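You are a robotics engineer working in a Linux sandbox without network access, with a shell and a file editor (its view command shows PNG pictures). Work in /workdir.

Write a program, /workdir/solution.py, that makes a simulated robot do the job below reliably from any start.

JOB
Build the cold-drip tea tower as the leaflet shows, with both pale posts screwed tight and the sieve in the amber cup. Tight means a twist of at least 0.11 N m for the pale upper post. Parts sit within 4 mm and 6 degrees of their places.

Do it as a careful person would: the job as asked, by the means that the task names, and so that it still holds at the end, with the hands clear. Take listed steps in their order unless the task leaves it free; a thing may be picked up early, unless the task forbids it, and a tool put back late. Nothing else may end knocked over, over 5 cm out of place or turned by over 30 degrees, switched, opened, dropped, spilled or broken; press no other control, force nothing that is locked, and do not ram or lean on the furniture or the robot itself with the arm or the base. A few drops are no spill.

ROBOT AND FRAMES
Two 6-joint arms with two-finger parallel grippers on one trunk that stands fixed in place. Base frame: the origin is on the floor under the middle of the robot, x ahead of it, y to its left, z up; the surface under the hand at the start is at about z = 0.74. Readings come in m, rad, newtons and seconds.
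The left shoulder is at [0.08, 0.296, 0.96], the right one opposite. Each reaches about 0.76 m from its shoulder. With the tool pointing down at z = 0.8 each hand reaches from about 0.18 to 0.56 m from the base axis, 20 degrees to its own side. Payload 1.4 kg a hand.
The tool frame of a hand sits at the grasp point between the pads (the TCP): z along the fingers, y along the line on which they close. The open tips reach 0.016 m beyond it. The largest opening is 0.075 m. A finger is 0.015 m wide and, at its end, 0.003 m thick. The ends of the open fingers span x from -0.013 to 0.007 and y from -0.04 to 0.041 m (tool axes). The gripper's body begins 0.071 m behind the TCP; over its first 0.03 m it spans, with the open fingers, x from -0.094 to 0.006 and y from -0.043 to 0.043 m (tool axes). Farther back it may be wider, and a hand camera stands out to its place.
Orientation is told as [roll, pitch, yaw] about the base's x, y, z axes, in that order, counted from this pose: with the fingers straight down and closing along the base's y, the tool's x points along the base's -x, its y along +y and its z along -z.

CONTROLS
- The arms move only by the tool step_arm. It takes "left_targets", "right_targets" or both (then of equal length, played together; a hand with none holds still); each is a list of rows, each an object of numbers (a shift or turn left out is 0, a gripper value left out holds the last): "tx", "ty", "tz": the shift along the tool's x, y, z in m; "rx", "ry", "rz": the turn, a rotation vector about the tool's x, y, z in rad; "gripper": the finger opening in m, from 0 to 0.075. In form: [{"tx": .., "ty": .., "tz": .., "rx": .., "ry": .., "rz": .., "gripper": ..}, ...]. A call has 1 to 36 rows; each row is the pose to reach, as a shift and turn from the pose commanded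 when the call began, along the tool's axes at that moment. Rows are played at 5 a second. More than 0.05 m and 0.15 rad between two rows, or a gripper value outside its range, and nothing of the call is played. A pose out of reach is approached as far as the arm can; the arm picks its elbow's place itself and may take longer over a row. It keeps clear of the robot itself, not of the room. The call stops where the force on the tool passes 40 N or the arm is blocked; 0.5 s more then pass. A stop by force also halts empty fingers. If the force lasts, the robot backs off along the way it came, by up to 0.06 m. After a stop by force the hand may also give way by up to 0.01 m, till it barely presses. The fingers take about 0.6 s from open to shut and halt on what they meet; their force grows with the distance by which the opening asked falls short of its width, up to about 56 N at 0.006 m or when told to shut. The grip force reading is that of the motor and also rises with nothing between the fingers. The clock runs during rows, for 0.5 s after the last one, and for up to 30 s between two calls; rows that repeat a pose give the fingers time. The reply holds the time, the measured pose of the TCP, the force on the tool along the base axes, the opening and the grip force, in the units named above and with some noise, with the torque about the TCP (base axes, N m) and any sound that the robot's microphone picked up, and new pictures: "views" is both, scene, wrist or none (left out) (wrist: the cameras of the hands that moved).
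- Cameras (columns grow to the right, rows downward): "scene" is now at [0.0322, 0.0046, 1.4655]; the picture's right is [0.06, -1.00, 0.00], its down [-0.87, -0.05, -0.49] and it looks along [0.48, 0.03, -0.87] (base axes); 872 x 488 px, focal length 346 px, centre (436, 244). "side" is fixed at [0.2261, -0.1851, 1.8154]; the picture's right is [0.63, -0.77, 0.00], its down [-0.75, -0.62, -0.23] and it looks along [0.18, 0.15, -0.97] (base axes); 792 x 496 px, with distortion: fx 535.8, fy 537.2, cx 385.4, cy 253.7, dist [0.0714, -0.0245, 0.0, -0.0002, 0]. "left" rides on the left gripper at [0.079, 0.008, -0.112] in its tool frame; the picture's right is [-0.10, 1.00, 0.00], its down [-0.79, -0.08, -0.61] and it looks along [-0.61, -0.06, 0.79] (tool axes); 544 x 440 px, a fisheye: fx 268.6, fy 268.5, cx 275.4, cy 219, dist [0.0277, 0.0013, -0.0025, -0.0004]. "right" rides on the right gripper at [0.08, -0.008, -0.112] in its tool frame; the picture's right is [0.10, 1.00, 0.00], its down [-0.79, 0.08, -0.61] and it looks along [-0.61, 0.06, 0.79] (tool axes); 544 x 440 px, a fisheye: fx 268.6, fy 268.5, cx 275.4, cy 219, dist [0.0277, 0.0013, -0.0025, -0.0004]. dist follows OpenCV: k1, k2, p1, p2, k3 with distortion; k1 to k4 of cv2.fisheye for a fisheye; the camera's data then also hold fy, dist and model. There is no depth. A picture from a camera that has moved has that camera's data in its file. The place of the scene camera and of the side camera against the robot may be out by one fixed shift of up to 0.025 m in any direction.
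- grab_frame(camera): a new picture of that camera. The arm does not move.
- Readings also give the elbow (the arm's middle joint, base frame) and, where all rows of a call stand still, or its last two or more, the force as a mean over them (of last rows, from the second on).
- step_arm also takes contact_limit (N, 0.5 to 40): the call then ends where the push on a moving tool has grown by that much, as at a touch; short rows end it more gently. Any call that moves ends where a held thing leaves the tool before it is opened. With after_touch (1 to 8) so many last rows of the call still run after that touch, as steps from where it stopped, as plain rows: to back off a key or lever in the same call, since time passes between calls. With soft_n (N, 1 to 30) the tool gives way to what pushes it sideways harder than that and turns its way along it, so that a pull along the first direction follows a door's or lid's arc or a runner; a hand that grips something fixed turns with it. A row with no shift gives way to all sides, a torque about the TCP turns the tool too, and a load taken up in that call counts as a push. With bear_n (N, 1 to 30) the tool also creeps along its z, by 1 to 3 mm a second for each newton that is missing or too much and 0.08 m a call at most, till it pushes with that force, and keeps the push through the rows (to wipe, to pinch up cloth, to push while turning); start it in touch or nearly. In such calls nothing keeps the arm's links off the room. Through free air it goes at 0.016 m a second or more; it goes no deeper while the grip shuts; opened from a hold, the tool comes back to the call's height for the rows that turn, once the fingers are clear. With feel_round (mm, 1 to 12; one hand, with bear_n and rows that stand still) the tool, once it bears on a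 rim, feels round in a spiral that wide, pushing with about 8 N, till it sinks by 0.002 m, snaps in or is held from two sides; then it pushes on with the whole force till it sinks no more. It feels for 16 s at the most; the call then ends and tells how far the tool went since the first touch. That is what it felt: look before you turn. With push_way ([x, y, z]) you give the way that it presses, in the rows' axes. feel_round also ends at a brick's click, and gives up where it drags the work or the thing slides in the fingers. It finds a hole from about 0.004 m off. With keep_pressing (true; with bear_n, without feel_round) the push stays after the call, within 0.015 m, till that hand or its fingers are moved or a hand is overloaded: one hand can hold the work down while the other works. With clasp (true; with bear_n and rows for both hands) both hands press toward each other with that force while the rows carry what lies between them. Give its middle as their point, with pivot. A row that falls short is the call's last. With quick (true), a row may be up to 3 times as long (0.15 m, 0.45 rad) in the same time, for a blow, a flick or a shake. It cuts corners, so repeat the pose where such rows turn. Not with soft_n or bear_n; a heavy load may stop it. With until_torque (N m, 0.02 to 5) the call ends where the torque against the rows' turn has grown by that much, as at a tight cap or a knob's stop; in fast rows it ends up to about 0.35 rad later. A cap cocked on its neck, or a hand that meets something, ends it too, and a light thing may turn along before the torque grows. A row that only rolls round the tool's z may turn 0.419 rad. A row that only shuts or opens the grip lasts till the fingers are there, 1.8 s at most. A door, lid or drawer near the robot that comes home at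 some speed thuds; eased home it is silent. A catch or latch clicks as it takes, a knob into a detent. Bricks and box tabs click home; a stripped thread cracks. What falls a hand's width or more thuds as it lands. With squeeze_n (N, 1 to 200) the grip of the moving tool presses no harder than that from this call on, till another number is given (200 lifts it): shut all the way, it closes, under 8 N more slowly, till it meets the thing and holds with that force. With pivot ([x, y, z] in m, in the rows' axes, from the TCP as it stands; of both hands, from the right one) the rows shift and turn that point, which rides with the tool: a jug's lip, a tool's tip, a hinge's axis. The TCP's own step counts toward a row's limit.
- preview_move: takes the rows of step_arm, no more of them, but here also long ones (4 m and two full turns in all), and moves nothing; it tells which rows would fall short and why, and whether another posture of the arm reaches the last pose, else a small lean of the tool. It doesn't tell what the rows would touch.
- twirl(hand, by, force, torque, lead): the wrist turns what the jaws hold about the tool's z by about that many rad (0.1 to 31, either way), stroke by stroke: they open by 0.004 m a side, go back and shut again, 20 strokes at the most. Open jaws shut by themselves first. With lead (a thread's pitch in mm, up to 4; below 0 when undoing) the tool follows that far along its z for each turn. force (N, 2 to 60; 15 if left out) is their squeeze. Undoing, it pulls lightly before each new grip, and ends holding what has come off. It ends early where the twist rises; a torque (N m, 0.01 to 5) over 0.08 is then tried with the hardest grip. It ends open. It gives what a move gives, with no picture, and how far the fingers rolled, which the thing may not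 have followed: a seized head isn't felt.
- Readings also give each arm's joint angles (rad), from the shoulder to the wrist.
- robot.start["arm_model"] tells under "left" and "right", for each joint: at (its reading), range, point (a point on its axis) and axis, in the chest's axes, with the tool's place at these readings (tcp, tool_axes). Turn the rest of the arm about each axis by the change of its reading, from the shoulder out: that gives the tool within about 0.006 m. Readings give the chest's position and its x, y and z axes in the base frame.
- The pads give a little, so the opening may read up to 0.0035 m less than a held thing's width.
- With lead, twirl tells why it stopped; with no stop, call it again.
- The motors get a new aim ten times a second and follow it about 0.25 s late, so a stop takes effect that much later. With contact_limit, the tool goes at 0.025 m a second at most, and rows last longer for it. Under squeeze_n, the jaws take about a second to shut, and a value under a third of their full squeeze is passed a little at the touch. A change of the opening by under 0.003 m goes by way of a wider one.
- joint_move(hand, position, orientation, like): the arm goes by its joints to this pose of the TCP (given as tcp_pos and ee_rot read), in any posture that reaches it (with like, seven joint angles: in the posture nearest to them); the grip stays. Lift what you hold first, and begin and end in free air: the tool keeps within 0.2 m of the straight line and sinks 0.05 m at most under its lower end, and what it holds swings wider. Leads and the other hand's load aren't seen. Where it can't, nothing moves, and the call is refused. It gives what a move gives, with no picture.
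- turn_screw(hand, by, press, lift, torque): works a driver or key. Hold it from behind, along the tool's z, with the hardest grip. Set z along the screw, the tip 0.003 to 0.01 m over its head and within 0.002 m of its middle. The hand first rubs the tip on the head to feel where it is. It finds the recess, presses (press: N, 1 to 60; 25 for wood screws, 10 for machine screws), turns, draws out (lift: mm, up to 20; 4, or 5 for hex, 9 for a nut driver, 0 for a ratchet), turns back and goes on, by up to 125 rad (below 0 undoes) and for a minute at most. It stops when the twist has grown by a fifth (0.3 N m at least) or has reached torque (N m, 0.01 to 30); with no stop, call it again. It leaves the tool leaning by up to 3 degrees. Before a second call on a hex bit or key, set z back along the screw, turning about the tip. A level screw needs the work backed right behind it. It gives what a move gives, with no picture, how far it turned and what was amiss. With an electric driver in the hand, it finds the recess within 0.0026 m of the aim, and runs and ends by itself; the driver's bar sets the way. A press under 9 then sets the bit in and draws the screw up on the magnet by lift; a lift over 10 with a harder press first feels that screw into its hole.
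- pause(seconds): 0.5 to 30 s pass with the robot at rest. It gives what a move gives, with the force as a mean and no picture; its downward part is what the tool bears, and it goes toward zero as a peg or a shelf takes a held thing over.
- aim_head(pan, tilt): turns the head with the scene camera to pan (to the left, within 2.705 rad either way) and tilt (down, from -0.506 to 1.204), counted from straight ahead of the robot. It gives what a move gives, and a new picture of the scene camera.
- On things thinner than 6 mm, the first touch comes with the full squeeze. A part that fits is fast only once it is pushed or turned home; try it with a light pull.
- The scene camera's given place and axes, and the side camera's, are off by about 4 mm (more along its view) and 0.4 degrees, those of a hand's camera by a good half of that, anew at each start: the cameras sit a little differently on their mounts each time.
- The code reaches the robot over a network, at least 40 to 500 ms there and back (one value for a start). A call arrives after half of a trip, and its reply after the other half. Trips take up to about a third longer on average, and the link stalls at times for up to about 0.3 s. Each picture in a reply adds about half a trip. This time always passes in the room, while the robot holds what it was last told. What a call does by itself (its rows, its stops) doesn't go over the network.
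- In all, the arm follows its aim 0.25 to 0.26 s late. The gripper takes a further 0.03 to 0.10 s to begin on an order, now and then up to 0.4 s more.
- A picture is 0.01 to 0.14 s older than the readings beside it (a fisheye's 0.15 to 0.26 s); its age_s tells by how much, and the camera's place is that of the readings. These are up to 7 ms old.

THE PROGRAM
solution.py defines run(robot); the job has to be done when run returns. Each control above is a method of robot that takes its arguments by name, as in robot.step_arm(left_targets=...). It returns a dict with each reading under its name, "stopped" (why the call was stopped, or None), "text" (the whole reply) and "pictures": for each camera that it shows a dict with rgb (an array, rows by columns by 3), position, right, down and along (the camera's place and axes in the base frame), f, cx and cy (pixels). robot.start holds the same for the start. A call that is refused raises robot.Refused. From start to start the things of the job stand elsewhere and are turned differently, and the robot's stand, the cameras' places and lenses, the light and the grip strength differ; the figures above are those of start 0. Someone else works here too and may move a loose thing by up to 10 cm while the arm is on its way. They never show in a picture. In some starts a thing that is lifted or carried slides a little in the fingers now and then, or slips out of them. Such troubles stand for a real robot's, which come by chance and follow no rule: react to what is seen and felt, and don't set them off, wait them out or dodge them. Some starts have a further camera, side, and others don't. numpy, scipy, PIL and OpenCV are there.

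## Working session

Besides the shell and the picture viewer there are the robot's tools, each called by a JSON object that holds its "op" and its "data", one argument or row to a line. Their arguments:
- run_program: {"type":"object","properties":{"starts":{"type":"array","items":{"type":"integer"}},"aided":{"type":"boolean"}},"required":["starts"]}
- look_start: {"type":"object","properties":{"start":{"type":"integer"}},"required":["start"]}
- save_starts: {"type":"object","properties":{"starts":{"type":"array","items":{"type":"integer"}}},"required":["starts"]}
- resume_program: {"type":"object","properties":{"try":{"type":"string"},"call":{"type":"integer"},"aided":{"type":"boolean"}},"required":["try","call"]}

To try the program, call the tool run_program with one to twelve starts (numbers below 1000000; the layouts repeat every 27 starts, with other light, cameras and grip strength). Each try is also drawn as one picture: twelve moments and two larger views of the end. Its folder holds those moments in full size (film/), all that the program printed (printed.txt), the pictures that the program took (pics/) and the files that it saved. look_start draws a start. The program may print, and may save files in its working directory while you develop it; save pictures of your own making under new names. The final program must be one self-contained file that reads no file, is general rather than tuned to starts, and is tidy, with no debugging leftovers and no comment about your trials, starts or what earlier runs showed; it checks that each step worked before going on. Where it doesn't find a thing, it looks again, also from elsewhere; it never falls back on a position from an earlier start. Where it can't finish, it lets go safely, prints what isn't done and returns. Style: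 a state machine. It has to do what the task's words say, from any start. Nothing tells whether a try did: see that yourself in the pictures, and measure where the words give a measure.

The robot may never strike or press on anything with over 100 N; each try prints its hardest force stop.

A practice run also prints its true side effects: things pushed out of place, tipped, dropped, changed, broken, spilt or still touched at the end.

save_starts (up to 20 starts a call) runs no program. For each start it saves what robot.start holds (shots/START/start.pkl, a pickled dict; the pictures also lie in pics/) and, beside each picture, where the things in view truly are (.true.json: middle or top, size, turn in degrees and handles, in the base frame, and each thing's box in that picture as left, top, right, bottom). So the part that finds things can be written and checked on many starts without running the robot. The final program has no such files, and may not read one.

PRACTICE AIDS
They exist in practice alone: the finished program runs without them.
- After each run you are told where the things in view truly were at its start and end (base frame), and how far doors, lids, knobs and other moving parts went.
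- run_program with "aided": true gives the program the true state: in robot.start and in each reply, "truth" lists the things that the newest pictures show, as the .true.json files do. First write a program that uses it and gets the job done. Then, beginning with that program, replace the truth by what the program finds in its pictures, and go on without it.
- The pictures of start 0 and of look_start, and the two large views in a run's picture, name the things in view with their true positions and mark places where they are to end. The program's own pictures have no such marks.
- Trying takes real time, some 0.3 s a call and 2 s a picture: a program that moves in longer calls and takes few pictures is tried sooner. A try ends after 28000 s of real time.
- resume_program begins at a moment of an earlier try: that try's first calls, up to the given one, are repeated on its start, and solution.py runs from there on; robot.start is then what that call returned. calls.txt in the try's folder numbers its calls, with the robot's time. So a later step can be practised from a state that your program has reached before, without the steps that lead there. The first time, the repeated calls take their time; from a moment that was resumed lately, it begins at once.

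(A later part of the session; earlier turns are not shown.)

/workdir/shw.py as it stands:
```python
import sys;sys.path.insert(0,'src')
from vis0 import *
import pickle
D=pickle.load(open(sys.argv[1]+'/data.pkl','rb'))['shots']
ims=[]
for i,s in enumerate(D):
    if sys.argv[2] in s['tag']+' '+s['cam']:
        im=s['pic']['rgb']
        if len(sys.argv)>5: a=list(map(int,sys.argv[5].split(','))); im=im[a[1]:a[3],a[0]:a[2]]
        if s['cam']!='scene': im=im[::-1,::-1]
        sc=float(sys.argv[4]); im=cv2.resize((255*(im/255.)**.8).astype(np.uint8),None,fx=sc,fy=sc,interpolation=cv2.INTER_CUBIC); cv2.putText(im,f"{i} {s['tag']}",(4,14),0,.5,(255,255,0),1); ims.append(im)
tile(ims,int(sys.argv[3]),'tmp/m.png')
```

{"op": "run_program", "data": {
  "starts": [3,8],
  "aided": true
}}

```text
start 3: the program ran to its end; ended at 127 s after 68 calls; force stops 0; side effects: tower flask is still touched; picture: runs/009_start3/film.png
truly, at the start (base frame, m): tower plinth middle [0.315, 0.029, 0.755], turned 3.0 degrees; dark lower post middle [0.479, 0.369, 0.811], turned -95.0 degrees; dark lower post middle [0.474, 0.31, 0.811], turned -95.0 degrees; wooden yoke middle [0.379, 0.28, 0.754], turned 67.0 degrees; wooden yoke middle [0.513, 0.049, 0.746], turned -21.0 degrees; glass beaker middle [0.277, -0.353, 0.769], turned -7.0 degrees; amber brewing cup middle [0.518, -0.415, 0.77], turned -105.0 degrees; steel sieve middle [0.558, -0.134, 0.765], turned -15.0 degrees; blue water flask middle [0.537, -0.329, 0.776], turned -80.0 degrees; wooden flask lid middle [0.268, -0.238, 0.754], turned -1.0 degrees; pale upper post middle [0.467, 0.24, 0.795], turned 85.0 degrees; pale upper post middle [0.461, 0.18, 0.795], turned 85.0 degrees; post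 board middle [0.406, 0.281, 0.753], turned -95.0 degrees; glassware board middle [0.416, -0.258, 0.75], turned -90.0 degrees
truly, at the end (base frame, m): tower plinth middle [0.303, 0.011, 0.755], turned -9.0 degrees; dark lower post middle [0.353, 0.073, 0.762], turned -57.0 degrees; dark lower post middle [0.596, 0.106, 0.751], turned 171.0 degrees; wooden yoke middle [0.417, 0.195, 0.754], turned 39.0 degrees; wooden yoke middle [0.508, 0.011, 0.746], turned 22.0 degrees; glass beaker middle [0.277, -0.353, 0.769], turned -7.0 degrees; amber brewing cup middle [0.518, -0.415, 0.77], turned -105.0 degrees; steel sieve middle [0.558, -0.134, 0.765], turned -15.0 degrees; blue water flask middle [0.226, -0.495, 0.935], turned -106.0 degrees; wooden flask lid middle [0.268, -0.238, 0.754], turned -1.0 degrees; pale upper post middle [0.419, 0.092, 0.759], turned 137.0 degrees; pale upper post middle [0.417, 0.012, 0.756], turned -123.0 degrees; post board middle [0.442, 0.185, 0.753], turned -123.0 degrees; glassware board middle [0.416, -0.258, 0.75], turned -90.0 degrees; tower leaflet middle [0.758, -0.143, 0.873], turned -80.0 degrees
flask True
flask gap 0.0581 14.8
present True
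   extra {'left hand out of reach, approached as far as the arm can': 'row 20 (row 20: joint 4 at its end (1 is at the shoulder); short by 0.012 m and 0.0 rad)'}
STOP None
   extra {'left hand out of reach, approached as far as the arm can': 'row 2 (row 2: joint 4 at its end (1 is at the shoulder); short by 0.01 m and 0.0 rad)'}
STOP None
pale True
pale gap 0.0 0.0
present True
   extra {'right hand out of reach, approached as far as the arm can': 'row 20 (row 20: joint 4 at its end (1 is at the shoulder); short by 0.016 m and 0.0 rad)'}
STOP None
present True
present True
   extra {'right hand out of reach, approached as far as the arm can': 'row 2 (row 2: joint 4 at its end (1 is at the shoulder); short by 0.018 m and 0.0 rad)'}
STOP None
dark True
dark gap 0.0208 12.1
present True
STOP stopped in row 10 (left hand): the held thing left the tool; the commanded pose is now the measured one
present True
present True
present True

start 8: the program ran to its end; ended at 38 s after 20 calls; force stops 0; side effects: none; picture: runs/009_start8/film.png
truly, at the start (base frame, m): tower plinth middle [0.549, 0.006, 0.755], turned 98.0 degrees; dark lower post middle [0.511, 0.362, 0.811], turned -89.0 degrees; dark lower post middle [0.513, 0.302, 0.811], turned -89.0 degrees; wooden yoke middle [0.387, 0.229, 0.754], turned -89.0 degrees; wooden yoke middle [0.448, 0.301, 0.754], turned -89.0 degrees; glass beaker middle [0.329, -0.134, 0.769], turned -13.0 degrees; amber brewing cup middle [0.44, -0.303, 0.778], turned -82.0 degrees; steel sieve middle [0.589, -0.326, 0.765], turned -82.0 degrees; blue water flask middle [0.44, -0.389, 0.787], turned -26.0 degrees; wooden flask lid middle [0.356, 0.027, 0.754], turned 8.0 degrees; pale upper post middle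 [0.514, 0.232, 0.795], turned 91.0 degrees; pale upper post middle [0.515, 0.172, 0.795], turned 91.0 degrees; glassware board middle [0.466, -0.258, 0.75], turned -90.0 degrees; post board middle [0.448, 0.266, 0.753], turned -89.0 degrees
truly, at the end (base frame, m): tower plinth middle [0.549, 0.006, 0.755], turned 99.0 degrees; dark lower post middle [0.511, 0.362, 0.811], turned -89.0 degrees; dark lower post middle [0.513, 0.302, 0.811], turned -89.0 degrees; wooden yoke middle [0.387, 0.229, 0.754], turned -89.0 degrees; wooden yoke middle [0.448, 0.301, 0.754], turned -89.0 degrees; glass beaker middle [0.329, -0.134, 0.769], turned -13.0 degrees; amber brewing cup middle [0.44, -0.303, 0.778], turned -82.0 degrees; steel sieve middle [0.589, -0.326, 0.765], turned -82.0 degrees; blue water flask middle [0.44, -0.389, 0.787], turned -26.0 degrees; wooden flask lid middle [0.356, 0.027, 0.754], turned 8.0 degrees; pale upper post middle [0.514, 0.232, 0.795], turned 91.0 degrees; pale upper post middle [0.515, 0.172, 0.795], turned 91.0 degrees; glassware board middle [0.466, -0.258, 0.75], turned -90.0 degrees; post board middle [0.448, 0.266, 0.753], turned -89.0 degrees
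tilt 0.45
STOP stopped in row 11 (left hand): the force on the tool changed by as much as was asked; the commanded pose now lies on the row's line, as far along as the tool got
[0.5449, 0.0048, 0.7862] [-6.2, 3.0, 0.4]
gap 0.0648 33.0 [0.5438, 0.0057, 0.7855] [-4.5, 4.6, -0.5]
STOP stopped in row 5 (left hand): the held thing left the tool; the commanded pose is now the measured one
gap 0.0382 [0.5325, 0.002, 0.7908] [-3.5, 1.4, -0.6]
[{'name': 'tower plinth', 'centre': [0.549, 0.006, 0.755], 'size': [0.176, 0.11, 0.03], 'yaw': 99.0, 'tilt': 0, 'foot_top_z': [0.74, 0.77]}]
True
gap 0.0 [0.4639, 0.01, 0.7824] [4.5, -2.9, -0.9] [0.02, -0.01, 0.03]
[{'name': 'tower plinth', 'centre': [0.549, 0.006, 0.755], 'size': [0.176, 0.11, 0.03], 'yaw': 99.0, 'tilt': 0, 'foot_top_z': [0.74, 0.77]}]
gap 0.0 [0.4631, 0.0104, 0.8014] [-0.3, -1.0, -2.3] [-0.03, -0.03, 0.01]
[{'name': 'tower plinth', 'centre': [0.549, 0.006, 0.755], 'size': [0.176, 0.11, 0.03], 'yaw': 99.0, 'tilt': 0, 'foot_top_z': [0.74, 0.77]}]
```

```bash
cd /workdir; python3 shw.py runs/009_start8 ring 3 1.2 100,40,460,340; cp tmp/m.png tmp/m2.png; python3 shw.py runs/009_start3 shown 3 1.7 100,0,450,220
```

```text
(no output)
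```

View /workdir/tmp/m.png

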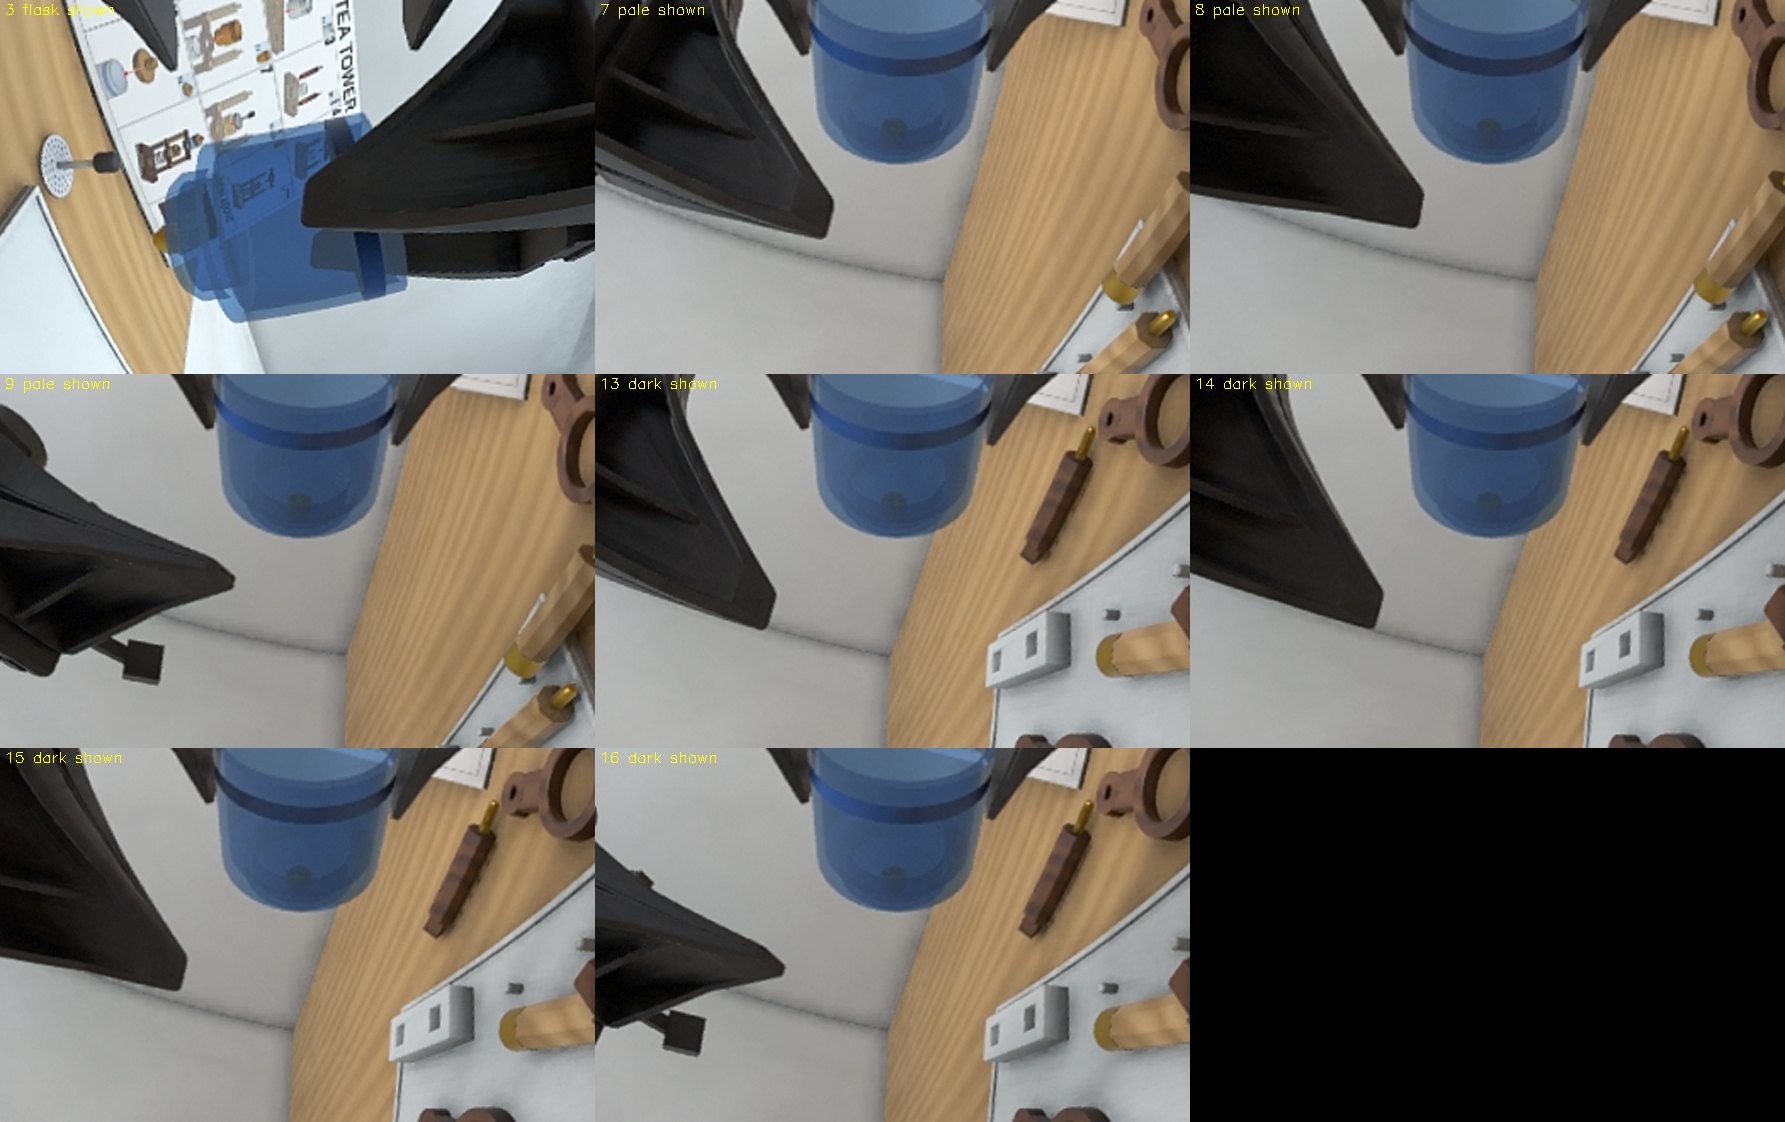

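```bash
cd /workdir; ls; ls src runs; cat src/kin.py
```

```text
an1.py
an2.py
an3.py
an4.py
kin0.py
mont.py
pics
runs
shots
shw.py
solution.py
src
start0
tab.py
tmp
runs:
003_start2
004_start2
005_start2
005_start29
006_start12
006_start17
006_start3
006_start5
007_start3
008_start3
008_start8
009_start3
009_start8

src:
__pycache__
ba.py
kin.py
probe.py
vis0.py
import numpy as np
from scipy.spatial.transform import Rotation
DOWN = np.diag([-1.0, 1.0, -1.0])
SIDE = {"left": 1.0, "right": -1.0}
UPPER, FORE, FORE_BEND = 0.264, np.hypot(0.245, 0.06), np.arctan2(0.06, 0.245)
def rot(axis, a):
    a = np.asarray(a, float)
    c, s = np.cos(a), np.sin(a)
    R = np.zeros(a.shape + (3, 3))
    i, j = (axis + 1) % 3, (axis + 2) % 3
    R[..., axis, axis] = 1
    R[..., i, i], R[..., j, j], R[..., i, j], R[..., j, i] = c, c, -s, s
    return R
def pose(R, p):
    R = np.asarray(R, float); p = np.asarray(p, float)
    T = np.zeros(np.broadcast_shapes(R.shape[:-2], p.shape[:-1]) + (4, 4))
    T[..., :3, :3], T[..., :3, 3], T[..., 3, 3] = R, p, 1
    return T
def inv(T):
    Rt = np.swapaxes(T[..., :3, :3], -1, -2)
    return pose(Rt, -(Rt @ T[..., :3, 3:])[..., 0])
def rpy_pose(p, rpy):
    return pose(Rotation.from_euler('xyz', rpy).as_matrix() @ DOWN, p)
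def read_pose(r, h):
    return rpy_pose(r[h + '_tcp_pos'], r[h + '_ee_rot'])
def ik(h, T):
    R, p = T[..., :3, :3], T[..., :3, 3]
    w = p + R @ np.array([-0.044, 0, -0.1663]) - np.array([0.06, 0.3 * SIDE[h], 0.96])
    a1 = np.arctan2(w[..., 1], w[..., 0])
    M = rot(2, -a1) @ R @ DOWN
    phi = np.arctan2(M[..., 0, 2], M[..., 2, 2])
    a5 = -np.arcsin(np.clip(M[..., 1, 2], -1, 1))
    a6 = np.arctan2(M[..., 1, 0], M[..., 1, 1])
    r = np.hypot(w[..., 0], w[..., 1]) + 0.074 * np.sin(phi) - 0.02
    z = w[..., 2] + 0.074 * np.cos(phi)
    d = np.hypot(r, z)
    c = (d * d - UPPER**2 - FORE**2) / (2 * UPPER * FORE)
    bend = np.arccos(np.where(abs(c) <= 1, c, np.nan))
    a2 = np.arctan2(r, z) - np.arctan2(FORE * np.sin(bend), UPPER + FORE * np.cos(bend))
    a3 = bend + FORE_BEND
    return np.stack([a1, a2, a3, phi - a2 - a3 + np.pi, a5, a6], -1)
def frames(h, q):
    q = np.asarray(q, float)
    steps = [(2, q[..., 0], [0.06, 0.3 * SIDE[h], 0.96]), (1, q[..., 1], [0.02, 0, 0]),
             (1, q[..., 2] - np.pi / 2, [0, 0, UPPER]), (1, q[..., 3] - np.pi / 2, [0.245, 0, 0.06]),
             (0, q[..., 4], [0, 0, -0.074]), (2, q[..., 5], [0, 0, 0])]
    T, out = np.eye(4), []
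    for ax, a, p in steps:
        T = T @ pose(rot(ax, a), p)
        out.append(T)
    out.append(T @ pose(DOWN, [-0.044, 0, -0.1663]))
    return out
def fk(h, q):
    return frames(h, q)[-1]
def read_q(r, h):
    j = r[h + '_joint angles']; s = SIDE[h]
    return np.array([-s * j[0], j[1], j[3], j[4], s * (j[5] - np.pi / 2), s * j[6]])
def diff(A, B):
    D = inv(A) @ B
    return np.r_[D[:3, 3], Rotation.from_matrix(D[:3, :3]).as_rotvec()]
def twist(v):
    return pose(Rotation.from_rotvec(v[3:]).as_matrix(), v[:3])
```

View /workdir/start0/pics/000_scene.png

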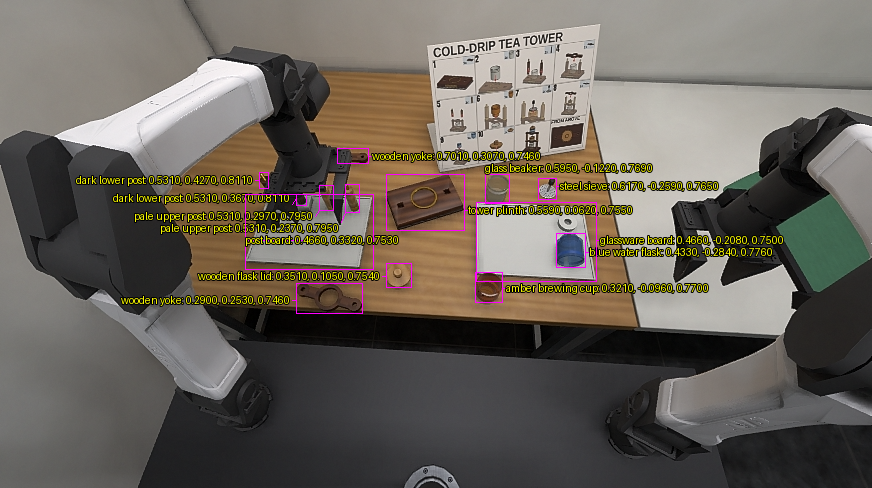

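```bash
cd /workdir; cat src/vis0.py src/ba.py; cat src/probe.py; cat an3.py; cat shw.py
```

```text
import cv2, numpy as np
from kin import *
def apply(T,P): return P@T[:3,:3].T+T[:3,3]
class View:
    def __init__(s,pic):
        s.rgb=pic['rgb']; s.f=np.array([pic['f'],pic.get('fy',pic['f'])]); s.c=np.array([pic['cx'],pic['cy']])
        s.model=pic.get('model'); s.k=pic.get('dist')
        R=np.c_[pic['right'],pic['down'],pic['along']]; u,_,v=np.linalg.svd(R)
        s.T=pose(u@v,pic['position'])
        s.img=cv2.GaussianBlur(np.log(s.rgb.astype(np.float32)+25),(0,0),0.7)
    def pix(s,P):
        if s.model=='fisheye':
            r=np.hypot(P[...,0],P[...,1])+1e-12; t=np.arctan2(r,P[...,2]); t2=t*t
            d=t*(1+t2*(s.k[0]+t2*(s.k[1]+t2*(s.k[2]+t2*s.k[3]))))
            return P[...,:2]*(d/r)[...,None]*s.f+s.c
        x=P[...,:2]/np.maximum(P[...,2:],1e-3)
        if s.model=='radial':
            r2=(x*x).sum(-1,keepdims=True); x=x*(1+r2*(s.k[0]+r2*s.k[1]))
        return x*s.f+s.c
    def project(s,P,T=None): return s.pix(apply(inv(s.T if T is None else T),P))
    def ray(s,uv):
        x=(np.asarray(uv,float)-s.c)/s.f
        if s.model=='fisheye':
            d=np.linalg.norm(x,axis=-1,keepdims=True)+1e-12; t=d.copy()
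            for _ in range(6):
                t2=t*t; t=d/(1+t2*(s.k[0]+t2*(s.k[1]+t2*(s.k[2]+t2*s.k[3]))))
            return np.concatenate([x/d*np.sin(t),np.cos(t)],-1)
        v=np.concatenate([x,np.ones_like(x[...,:1])],-1); return v/np.linalg.norm(v,axis=-1,keepdims=True)
    def sample(s,uv,img=None):
        img=s.img if img is None else img
        u=uv.reshape(-1,uv.shape[-2],2).astype(np.float32)
        return cv2.remap(img,u[...,0],u[...,1],cv2.INTER_LINEAR,borderMode=cv2.BORDER_REPLICATE).reshape(uv.shape[:-1]+img.shape[2:])
def seg(a,b,step=0.004):
    a,b=np.array(a,float),np.array(b,float); n=max(2,int(np.linalg.norm(b-a)/step))
    t=(np.arange(n)+.5)/n; return a+t[:,None]*(b-a),np.tile((b-a)/np.linalg.norm(b-a),(n,1))
def circ(r,z,c=(0,0),step=0.004):
    n=max(12,int(2*np.pi*r/step)); a=np.arange(n)*2*np.pi/n
    return np.c_[c[0]+r*np.cos(a),c[1]+r*np.sin(a),np.full(n,z)],np.c_[-np.sin(a),np.cos(a),0*a]
def rect(hx,hy,z,c=(0,0),step=0.004):
    P=np.array([[hx,hy,z],[-hx,hy,z],[-hx,-hy,z],[hx,-hy,z]])+[c[0],c[1],0]
    return cat([seg(P[i],P[(i+1)%4],step) for i in range(4)])
def cat(L): return np.concatenate([l[0] for l in L]),np.concatenate([l[1] for l in L])
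def draw(v,pts,scale=2,crop=None,col=(0,255,0),base=None):
    im=cv2.resize(v.rgb,None,fx=scale,fy=scale,interpolation=cv2.INTER_CUBIC) if base is None else base
    for u in pts:
        if np.all(np.abs(u)<3000): cv2.circle(im,tuple(np.round(((u+.5)*scale-.5)*16).astype(int)),14,col,-1,cv2.LINE_AA,4)
    return im
def tile(ims,cols,out):
    from PIL import Image
    h=max(i.shape[0] for i in ims);w=max(i.shape[1] for i in ims)
    W=np.zeros((h*((len(ims)+cols-1)//cols),w*cols,3),np.uint8)
    for k,i in enumerate(ims): W[(k//cols)*h:(k//cols)*h+i.shape[0],(k%cols)*w:(k%cols)*w+i.shape[1]]=i
    Image.fromarray(W).save(out)
# offline parametric bundle adjustment on edges
from vis0 import *
from scipy.optimize import least_squares
def prep(v):
    v.img=cv2.GaussianBlur(v.rgb.astype(np.float32),(0,0),0.6)
    v.free=np.ones(v.rgb.shape[:2],np.uint8)
def normals(v,Tc,P,D):
    u=v.project(P,Tc); d=v.project(P+1e-4*D,Tc)-u; L=np.linalg.norm(d,axis=1,keepdims=True)+1e-12; d/=L
    return u,d,np.c_[-d[:,1],d[:,0]]
def search(v,u,d,n,L,W=None):
    s=np.arange(-L-1,L+1.01,0.5)
    uv=u[:,None,None]+s[None,:,None,None]*n[:,None,None]+np.array([-1.,0,1])[None,None,:,None]*d[:,None,None]
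    I=v.sample(uv.reshape(len(u),-1,2)).reshape(len(u),len(s),3,3).mean(2)
    G=I[:,2:]-I[:,:-2]; s=s[1:-1]
    g=np.linalg.norm(G,axis=-1)
    if W is not None:
        sg=(G*W[:,None]).sum(-1); g=np.where((np.abs(W).sum(1)>0)[:,None],np.maximum(sg,0),g)
    pk=(g[:,1:-1]>=g[:,:-2])&(g[:,1:-1]>g[:,2:])
    sc=np.where(pk,np.sqrt(g[:,1:-1])*np.exp(-.5*(s[1:-1]/(L*.7))**2),0)
    k=sc.argmax(1)+1; i=np.arange(len(u))
    a,b,c=g[i,k-1],g[i,k],g[i,k+1]
    off=s[k]+0.5*0.5*(a-c)/np.minimum(a-2*b+c,-1e-6)
    H,Wd=v.rgb.shape[:2]
    w=(sc.max(1)>0)*np.clip((b-3)/12,0,1)*(u[:,0]>3)*(u[:,0]<Wd-4)*(u[:,1]>3)*(u[:,1]<H-4)
    w=w*(v.sample(u[None],v.free)[0]>0)
    return np.where(w>0,off,0),w
def ba(views,model,par,free,Ls=(12,8,5,3,2,1.5,1.5),camsig=(0.01,0.05),verbose=True,parsig=0.003,fixcam=False):
    """model(par,eye)->P,D,W(out dir colour),O(outward 3d dir) in world; views have .Tc"""
    for L in Ls:
        H=np.zeros((len(free),len(free)));b=np.zeros(len(free));keep=[];rs=[]
        for v in views:
            eye=v.Tc[:3,3]
            P,D,W,O,vis=model(par,eye)
            u,d,n=normals(v,v.Tc,P,D)
            sg=np.sign(((v.project(P+1e-4*O,v.Tc)-u)*n).sum(1)); sg[sg==0]=1; n*=sg[:,None]
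            off,w=search(v,u,d,n,L,W); w=w*vis
            Jc=np.stack([((v.project(P,v.Tc@twist(e*1e-5))-u)*n).sum(1)/1e-5 for e in np.eye(6)],1)
            Jp=np.zeros((len(P),len(free)))
            for j,k in enumerate(free):
                p2=dict(par);p2[k]+=1e-5; Jp[:,j]=((v.project(model(p2,eye)[0],v.Tc)-u)*n).sum(1)/1e-5
            pri=np.diag(1/np.array([camsig[0]]*3+[camsig[1]]*3)**2)*(1e8 if fixcam else 1); r0=diff(v.Tc,v.T0)
            x=np.zeros(6)
            for it in range(6):
                r=off-Jc@x; ww=w/(1+(r/max(.4,L*(.5 if it<2 else .2)))**2)**2/.5**2/3
                Hc=Jc.T@(ww[:,None]*Jc)+pri; bc=Jc.T@(ww*off)+pri@r0; x=np.linalg.solve(Hc,bc)
            Hcp=Jc.T@(ww[:,None]*Jp); Hi=np.linalg.inv(Hc)
            H+=Jp.T@(ww[:,None]*Jp)-Hcp.T@Hi@Hcp; b+=Jp.T@(ww*off)-Hcp.T@Hi@bc
            keep.append((Hi,bc,Hcp)); v.cov=Hi; v.u=u[w>0]; v.res=r[w>0]; v.inl=(np.abs(r[w>0])<1).mean() if (w>0).any() else 0; rs.append(r[w>.5])
        dp=np.linalg.solve(H+np.eye(len(free))/parsig**2,b) if L<=5 and free else np.zeros(len(free))
        for j,k in enumerate(free): par[k]+=dp[j]
        for v,(Hi,bc,Hcp) in zip(views,keep): v.Tc=v.Tc@twist(Hi@(bc-Hcp@dp))
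        if verbose: print(L,'med',np.median(np.abs(np.concatenate(rs))).round(3))
    if free and verbose:
        sd=np.sqrt(np.diag(np.linalg.inv(H+np.eye(len(free))/parsig**2)))
        print(' '.join(f'{k}={par[k]*1000:.2f}({s*1000:.2f})' for k,s in zip(free,sd)))
    return par
LUM=np.ones(3)/3**.5; YEL=np.array([.65,.65,-.4])
def fseg(a,b,n):
    a,b=np.array(a,float),np.array(b,float); t=(np.arange(n)+.5)/n; return a+t[:,None]*(b-a),np.tile((b-a)/np.linalg.norm(b-a),(n,1))
def frect(hx,hy,z,c,n):
    P=np.array([[hx,-hy,z],[hx,hy,z],[-hx,hy,z],[-hx,-hy,z]])+[c[0],c[1],0]
    p,d=cat([fseg(P[i],P[(i+1)%4],n) for i in range(4)]); return p,d,np.cross(d,[0,0,1])
def fcirc(r,z,c,n):
    a=np.arange(n)*2*np.pi/n; o=np.c_[np.cos(a),np.sin(a),0*a]
    return o*r+[c[0],c[1],z],np.c_[-np.sin(a),np.cos(a),0*a],o
class Acc:
    def __init__(s,T,eye): s.T=T; s.eye=apply(inv(T),eye); s.L=[]
    def add(s,pdo,W,face=0,out=1):
        p,d,o=pdo; f=((s.eye-p)*o).sum(1)/np.linalg.norm(s.eye-p,axis=1)
        vis=np.ones(len(p)) if face==0 else (f*face>0.02)*1.
        R=s.T[:3,:3]; s.L.append((apply(s.T,p),d@R.T,np.tile(W,(len(p),1)),out*o@R.T,vis))
    def wall(s,r0,z0,r1,z1,c=(0,0),n=8,W=np.zeros(3)):
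        e=s.eye[:2]-c; dist=np.linalg.norm(e); k=(r1-r0)/(z1-z0); re=r0+k*(s.eye[2]-z0)
        for sg in (1,-1):
            a=np.arctan2(e[1],e[0])+sg*np.arccos(np.clip(re/dist,-1,1)); o=np.array([np.cos(a),np.sin(a),0])
            p,d=fseg(o*r0+[c[0],c[1],z0],o*r1+[c[0],c[1],z1],n); s.add((p,d,np.tile(o,(n,1))),W)
    def get(s): return [np.concatenate([l[i] for l in s.L]) for i in range(5)]
def plinth(A,p):
    A.add(frect(p['tx'],p['ty'],p['tz'],(0,0),24),LUM,-1)
    A.add(frect(p['bx'],p['by'],p['bz0'],(0,0),24),LUM,1)
    A.add(fcirc(p['ro'],p['rz'],(0,0),48),-YEL,-1)
    A.add(fcirc(p['ro'],p['tz'],(0,0),48),-YEL,1)
    A.add(fcirc(p['ri'],p['rz2'],(0,0),48),YEL,1)
    for s in (1,-1):
        A.add(frect(p['sh'],p['sh'],p['sz'],(s*p['sx'],0),5),LUM,-1)
def board(A,p):
    A.add(frect(p['hx'],p['hy'],p['hz'],(0,0),30),-LUM,-1)
from kin import *
import pickle,time
np.set_printoptions(precision=4,suppress=True,linewidth=160)
KEYS=['tx','ty','tz','rx','ry','rz']
class P:
    def __init__(s,robot):
        s.robot=robot; s.r=robot.start; s.C={h:read_pose(s.r,h) for h in SIDE}; s.log=[]; s.shots=[]
        s.truth={}; s.note(s.r)
    def note(s,r):
        for t in r.get('truth',[]): s.truth.setdefault(t['name'],[]); 
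        d={}
        for t in r.get('truth',[]): d.setdefault(t['name'],[]).append(t)
        s.truth.update(d)
    def rows(s,h,Ts,grip=None,**kw):
        for i in range(0,len(Ts),36):
            part=Ts[i:i+36]
            rows=[dict(zip(KEYS,map(float,diff(s.C[h],T)))) for T in part]
            if grip is not None:
                for r in rows: r['gripper']=grip
            s.r=s.robot.step_arm(**{h+'_targets':rows},**kw); s.C[h]=part[-1]
            s.log.append((h,s.C[h],{k:v for k,v in s.r.items() if k not in('pictures','truth')}))
            ex={k:v for k,v in s.r.items() if not any(k.startswith(a) for a in ['left_','right_','chest','head','text','time_s','stopped','pictures','truth','left joints','right joints'])}
            if ex: print('   extra',ex)
            if s.r['stopped'] or any('out of reach' in k for k in s.r): print('STOP',s.r['stopped']); s.C[h]=read_pose(s.r,h); break
        return s.r
    def line(s,h,T,step=.03,astep=.12,hold=1,**kw):
        A=s.C[h]; v=diff(A,T); n=int(np.ceil(max(np.linalg.norm(v[:3])/step,np.linalg.norm(v[3:])/astep,1e-6)))
        return s.rows(h,[A@twist(v*(i+1)/n) for i in range(n)]+[T]*hold,**kw)
    def via(s,h,T,z=0.93):
        def up(A):
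            best=A
            for zz in np.arange(A[2,3],z+.001,.01):
                B=A.copy();B[2,3]=zz
                for k in range(20):
                    if ok(h,B): best=B; break
                    B=B.copy(); d=B[:2,3]-[.06,.3*SIDE[h]]; B[:2,3]-=d/np.linalg.norm(d)*.005
            return best
        Ts=[];cur=s.C[h]
        for X in [up(cur),up(T),T]:
            qa,qb=ik(h,cur),ik(h,X)
            for n in range(1,200):
                L=fk(h,qa+np.linspace(0,1,n+1)[:,None]*(qb-qa)); V=np.array([diff(a,b) for a,b in zip(L,L[1:])])
                if np.linalg.norm(V[:,:3],axis=1).max()<.045 and np.linalg.norm(V[:,3:],axis=1).max()<.14: break
            Ts+=list(L[1:]); cur=X
        return s.rows(h,Ts+[T])
    def shot(s,cam,tag=''):
        r=s.robot.grab_frame(camera=cam); s.note(r)
        s.shots.append(dict(cam=cam,tag=tag,pic=r['pictures'][cam],r={k:v for k,v in s.r.items() if k not in('pictures','truth','text')},truth=r.get('truth'),C=dict(s.C)))
    def save(s): pickle.dump(dict(shots=s.shots,log=s.log),open('data.pkl','wb'))
LO=np.array([-2.5,-1.5,0.3,-1.5,-1.5,-2.0]);HI=np.array([2.5,2.0,3.0,1.5,1.5,2.0])
def ok(h,T):
    q=ik(h,T); return bool(np.all(q>LO)&np.all(q<HI))
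def tool(p,az,tilt,spin=0):
    return pose(rot(2,az)@rot(1,-tilt)@rot(2,spin)@DOWN,p)
import sys;sys.path.insert(0,'src')
from ba import *
import pickle
np.set_printoptions(precision=1,suppress=True,linewidth=200,floatmode='fixed')
D=pickle.load(open(sys.argv[1]+'/data.pkl','rb'))['shots']
tr={t['name']:t for t in D[0]['truth']}
t=tr['tower plinth']; T=pose(rot(2,np.radians(t['yaw'])),t['centre'][:2]+[0.74])
par=dict(tx=.0855,ty=.053,tz=.025,bx=.0875,by=.054,bz0=0.,ro=.0324,ri=.0292,rz=.03,rz2=.029,sh=.008,sz=.0245,sx=.062,hx=.135,hy=.1,hz=.009)
for i,n in enumerate(['post board','glassware board']):
    par.update({f'x{i}':tr[n]['centre'][0],f'y{i}':tr[n]['centre'][1],f'a{i}':np.radians(tr[n]['yaw'])/10})
def model(p,eye):
    A=Acc(T,eye); plinth(A,p); L=A.L
    if useb:
      for i in range(2):
        B=Acc(pose(rot(2,p[f'a{i}']*10),[p[f'x{i}'],p[f'y{i}'],.74]),eye); board(B,p); L+=B.L
    return A.get()
V=[]
for s in D:
    if s['cam']=='scene': continue
    v=View(s['pic']); prep(v); v.T0=v.T.copy(); v.Tc=v.T.copy(); v.s=s; V.append(v)
for h in SIDE:
    m=np.max([v.rgb.max(2) for v in V if v.s['cam']==h],0)<125; m[:190]=0
    for v in V:
        if v.s['cam']==h: v.free=1-cv2.dilate(m.astype(np.uint8),np.ones((9,9)))
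useb=False
ba(V,model,par,['tx','ty','tz','ro','ri','rz2','sh','sz','sx'],Ls=(14,10,6,4,3,2))
useb=True
ba(V,model,par,['tx','ty','tz','ro','ri','rz2','sh','sz','sx','x0','y0','a0','x1','y1','a1','hz','bx','by'],Ls=(8,5,4,3,2,1.5,1.5))
ims=[draw(v,v.u,1)[::-1,::-1][100:,40:-40] for v in V[::4]]
tile(ims,4,'tmp/m.png')
pickle.dump([dict(cam=v.s['cam'],r=v.s['r'],T0=v.T0,Tc=v.Tc,cov=v.cov,inl=v.inl,C=v.s['C']) for v in V],open(sys.argv[1]+'/cams.pkl','wb'))
for v in V:
    h=v.s['cam']; Tt=read_pose(v.s['r'],h); Te=v.Tc@inv(v.T0)@Tt
    print(h,'%.2f'%v.inl,'q',np.degrees(ik(h,Tt)).round().astype(int),'tcp err',(Te[:3,3]-Tt[:3,3])*1000,'rot',np.degrees(diff(Tt,Te)[3:]),'dq',np.degrees(ik(h,Te)-ik(h,Tt)),'sd %.2f'%np.degrees(np.sqrt(np.diag(v.cov))[3:]).max())
import sys;sys.path.insert(0,'src')
from vis0 import *
import pickle
D=pickle.load(open(sys.argv[1]+'/data.pkl','rb'))['shots']
ims=[]
for i,s in enumerate(D):
    if sys.argv[2] in s['tag']+' '+s['cam']:
        im=s['pic']['rgb']
        if len(sys.argv)>5: a=list(map(int,sys.argv[5].split(','))); im=im[a[1]:a[3],a[0]:a[2]]
        if s['cam']!='scene': im=im[::-1,::-1]
        sc=float(sys.argv[4]); im=cv2.resize((255*(im/255.)**.8).astype(np.uint8),None,fx=sc,fy=sc,interpolation=cv2.INTER_CUBIC); cv2.putText(im,f"{i} {s['tag']}",(4,14),0,.5,(255,255,0),1); ims.append(im)
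tile(ims,int(sys.argv[3]),'tmp/m.png')
```

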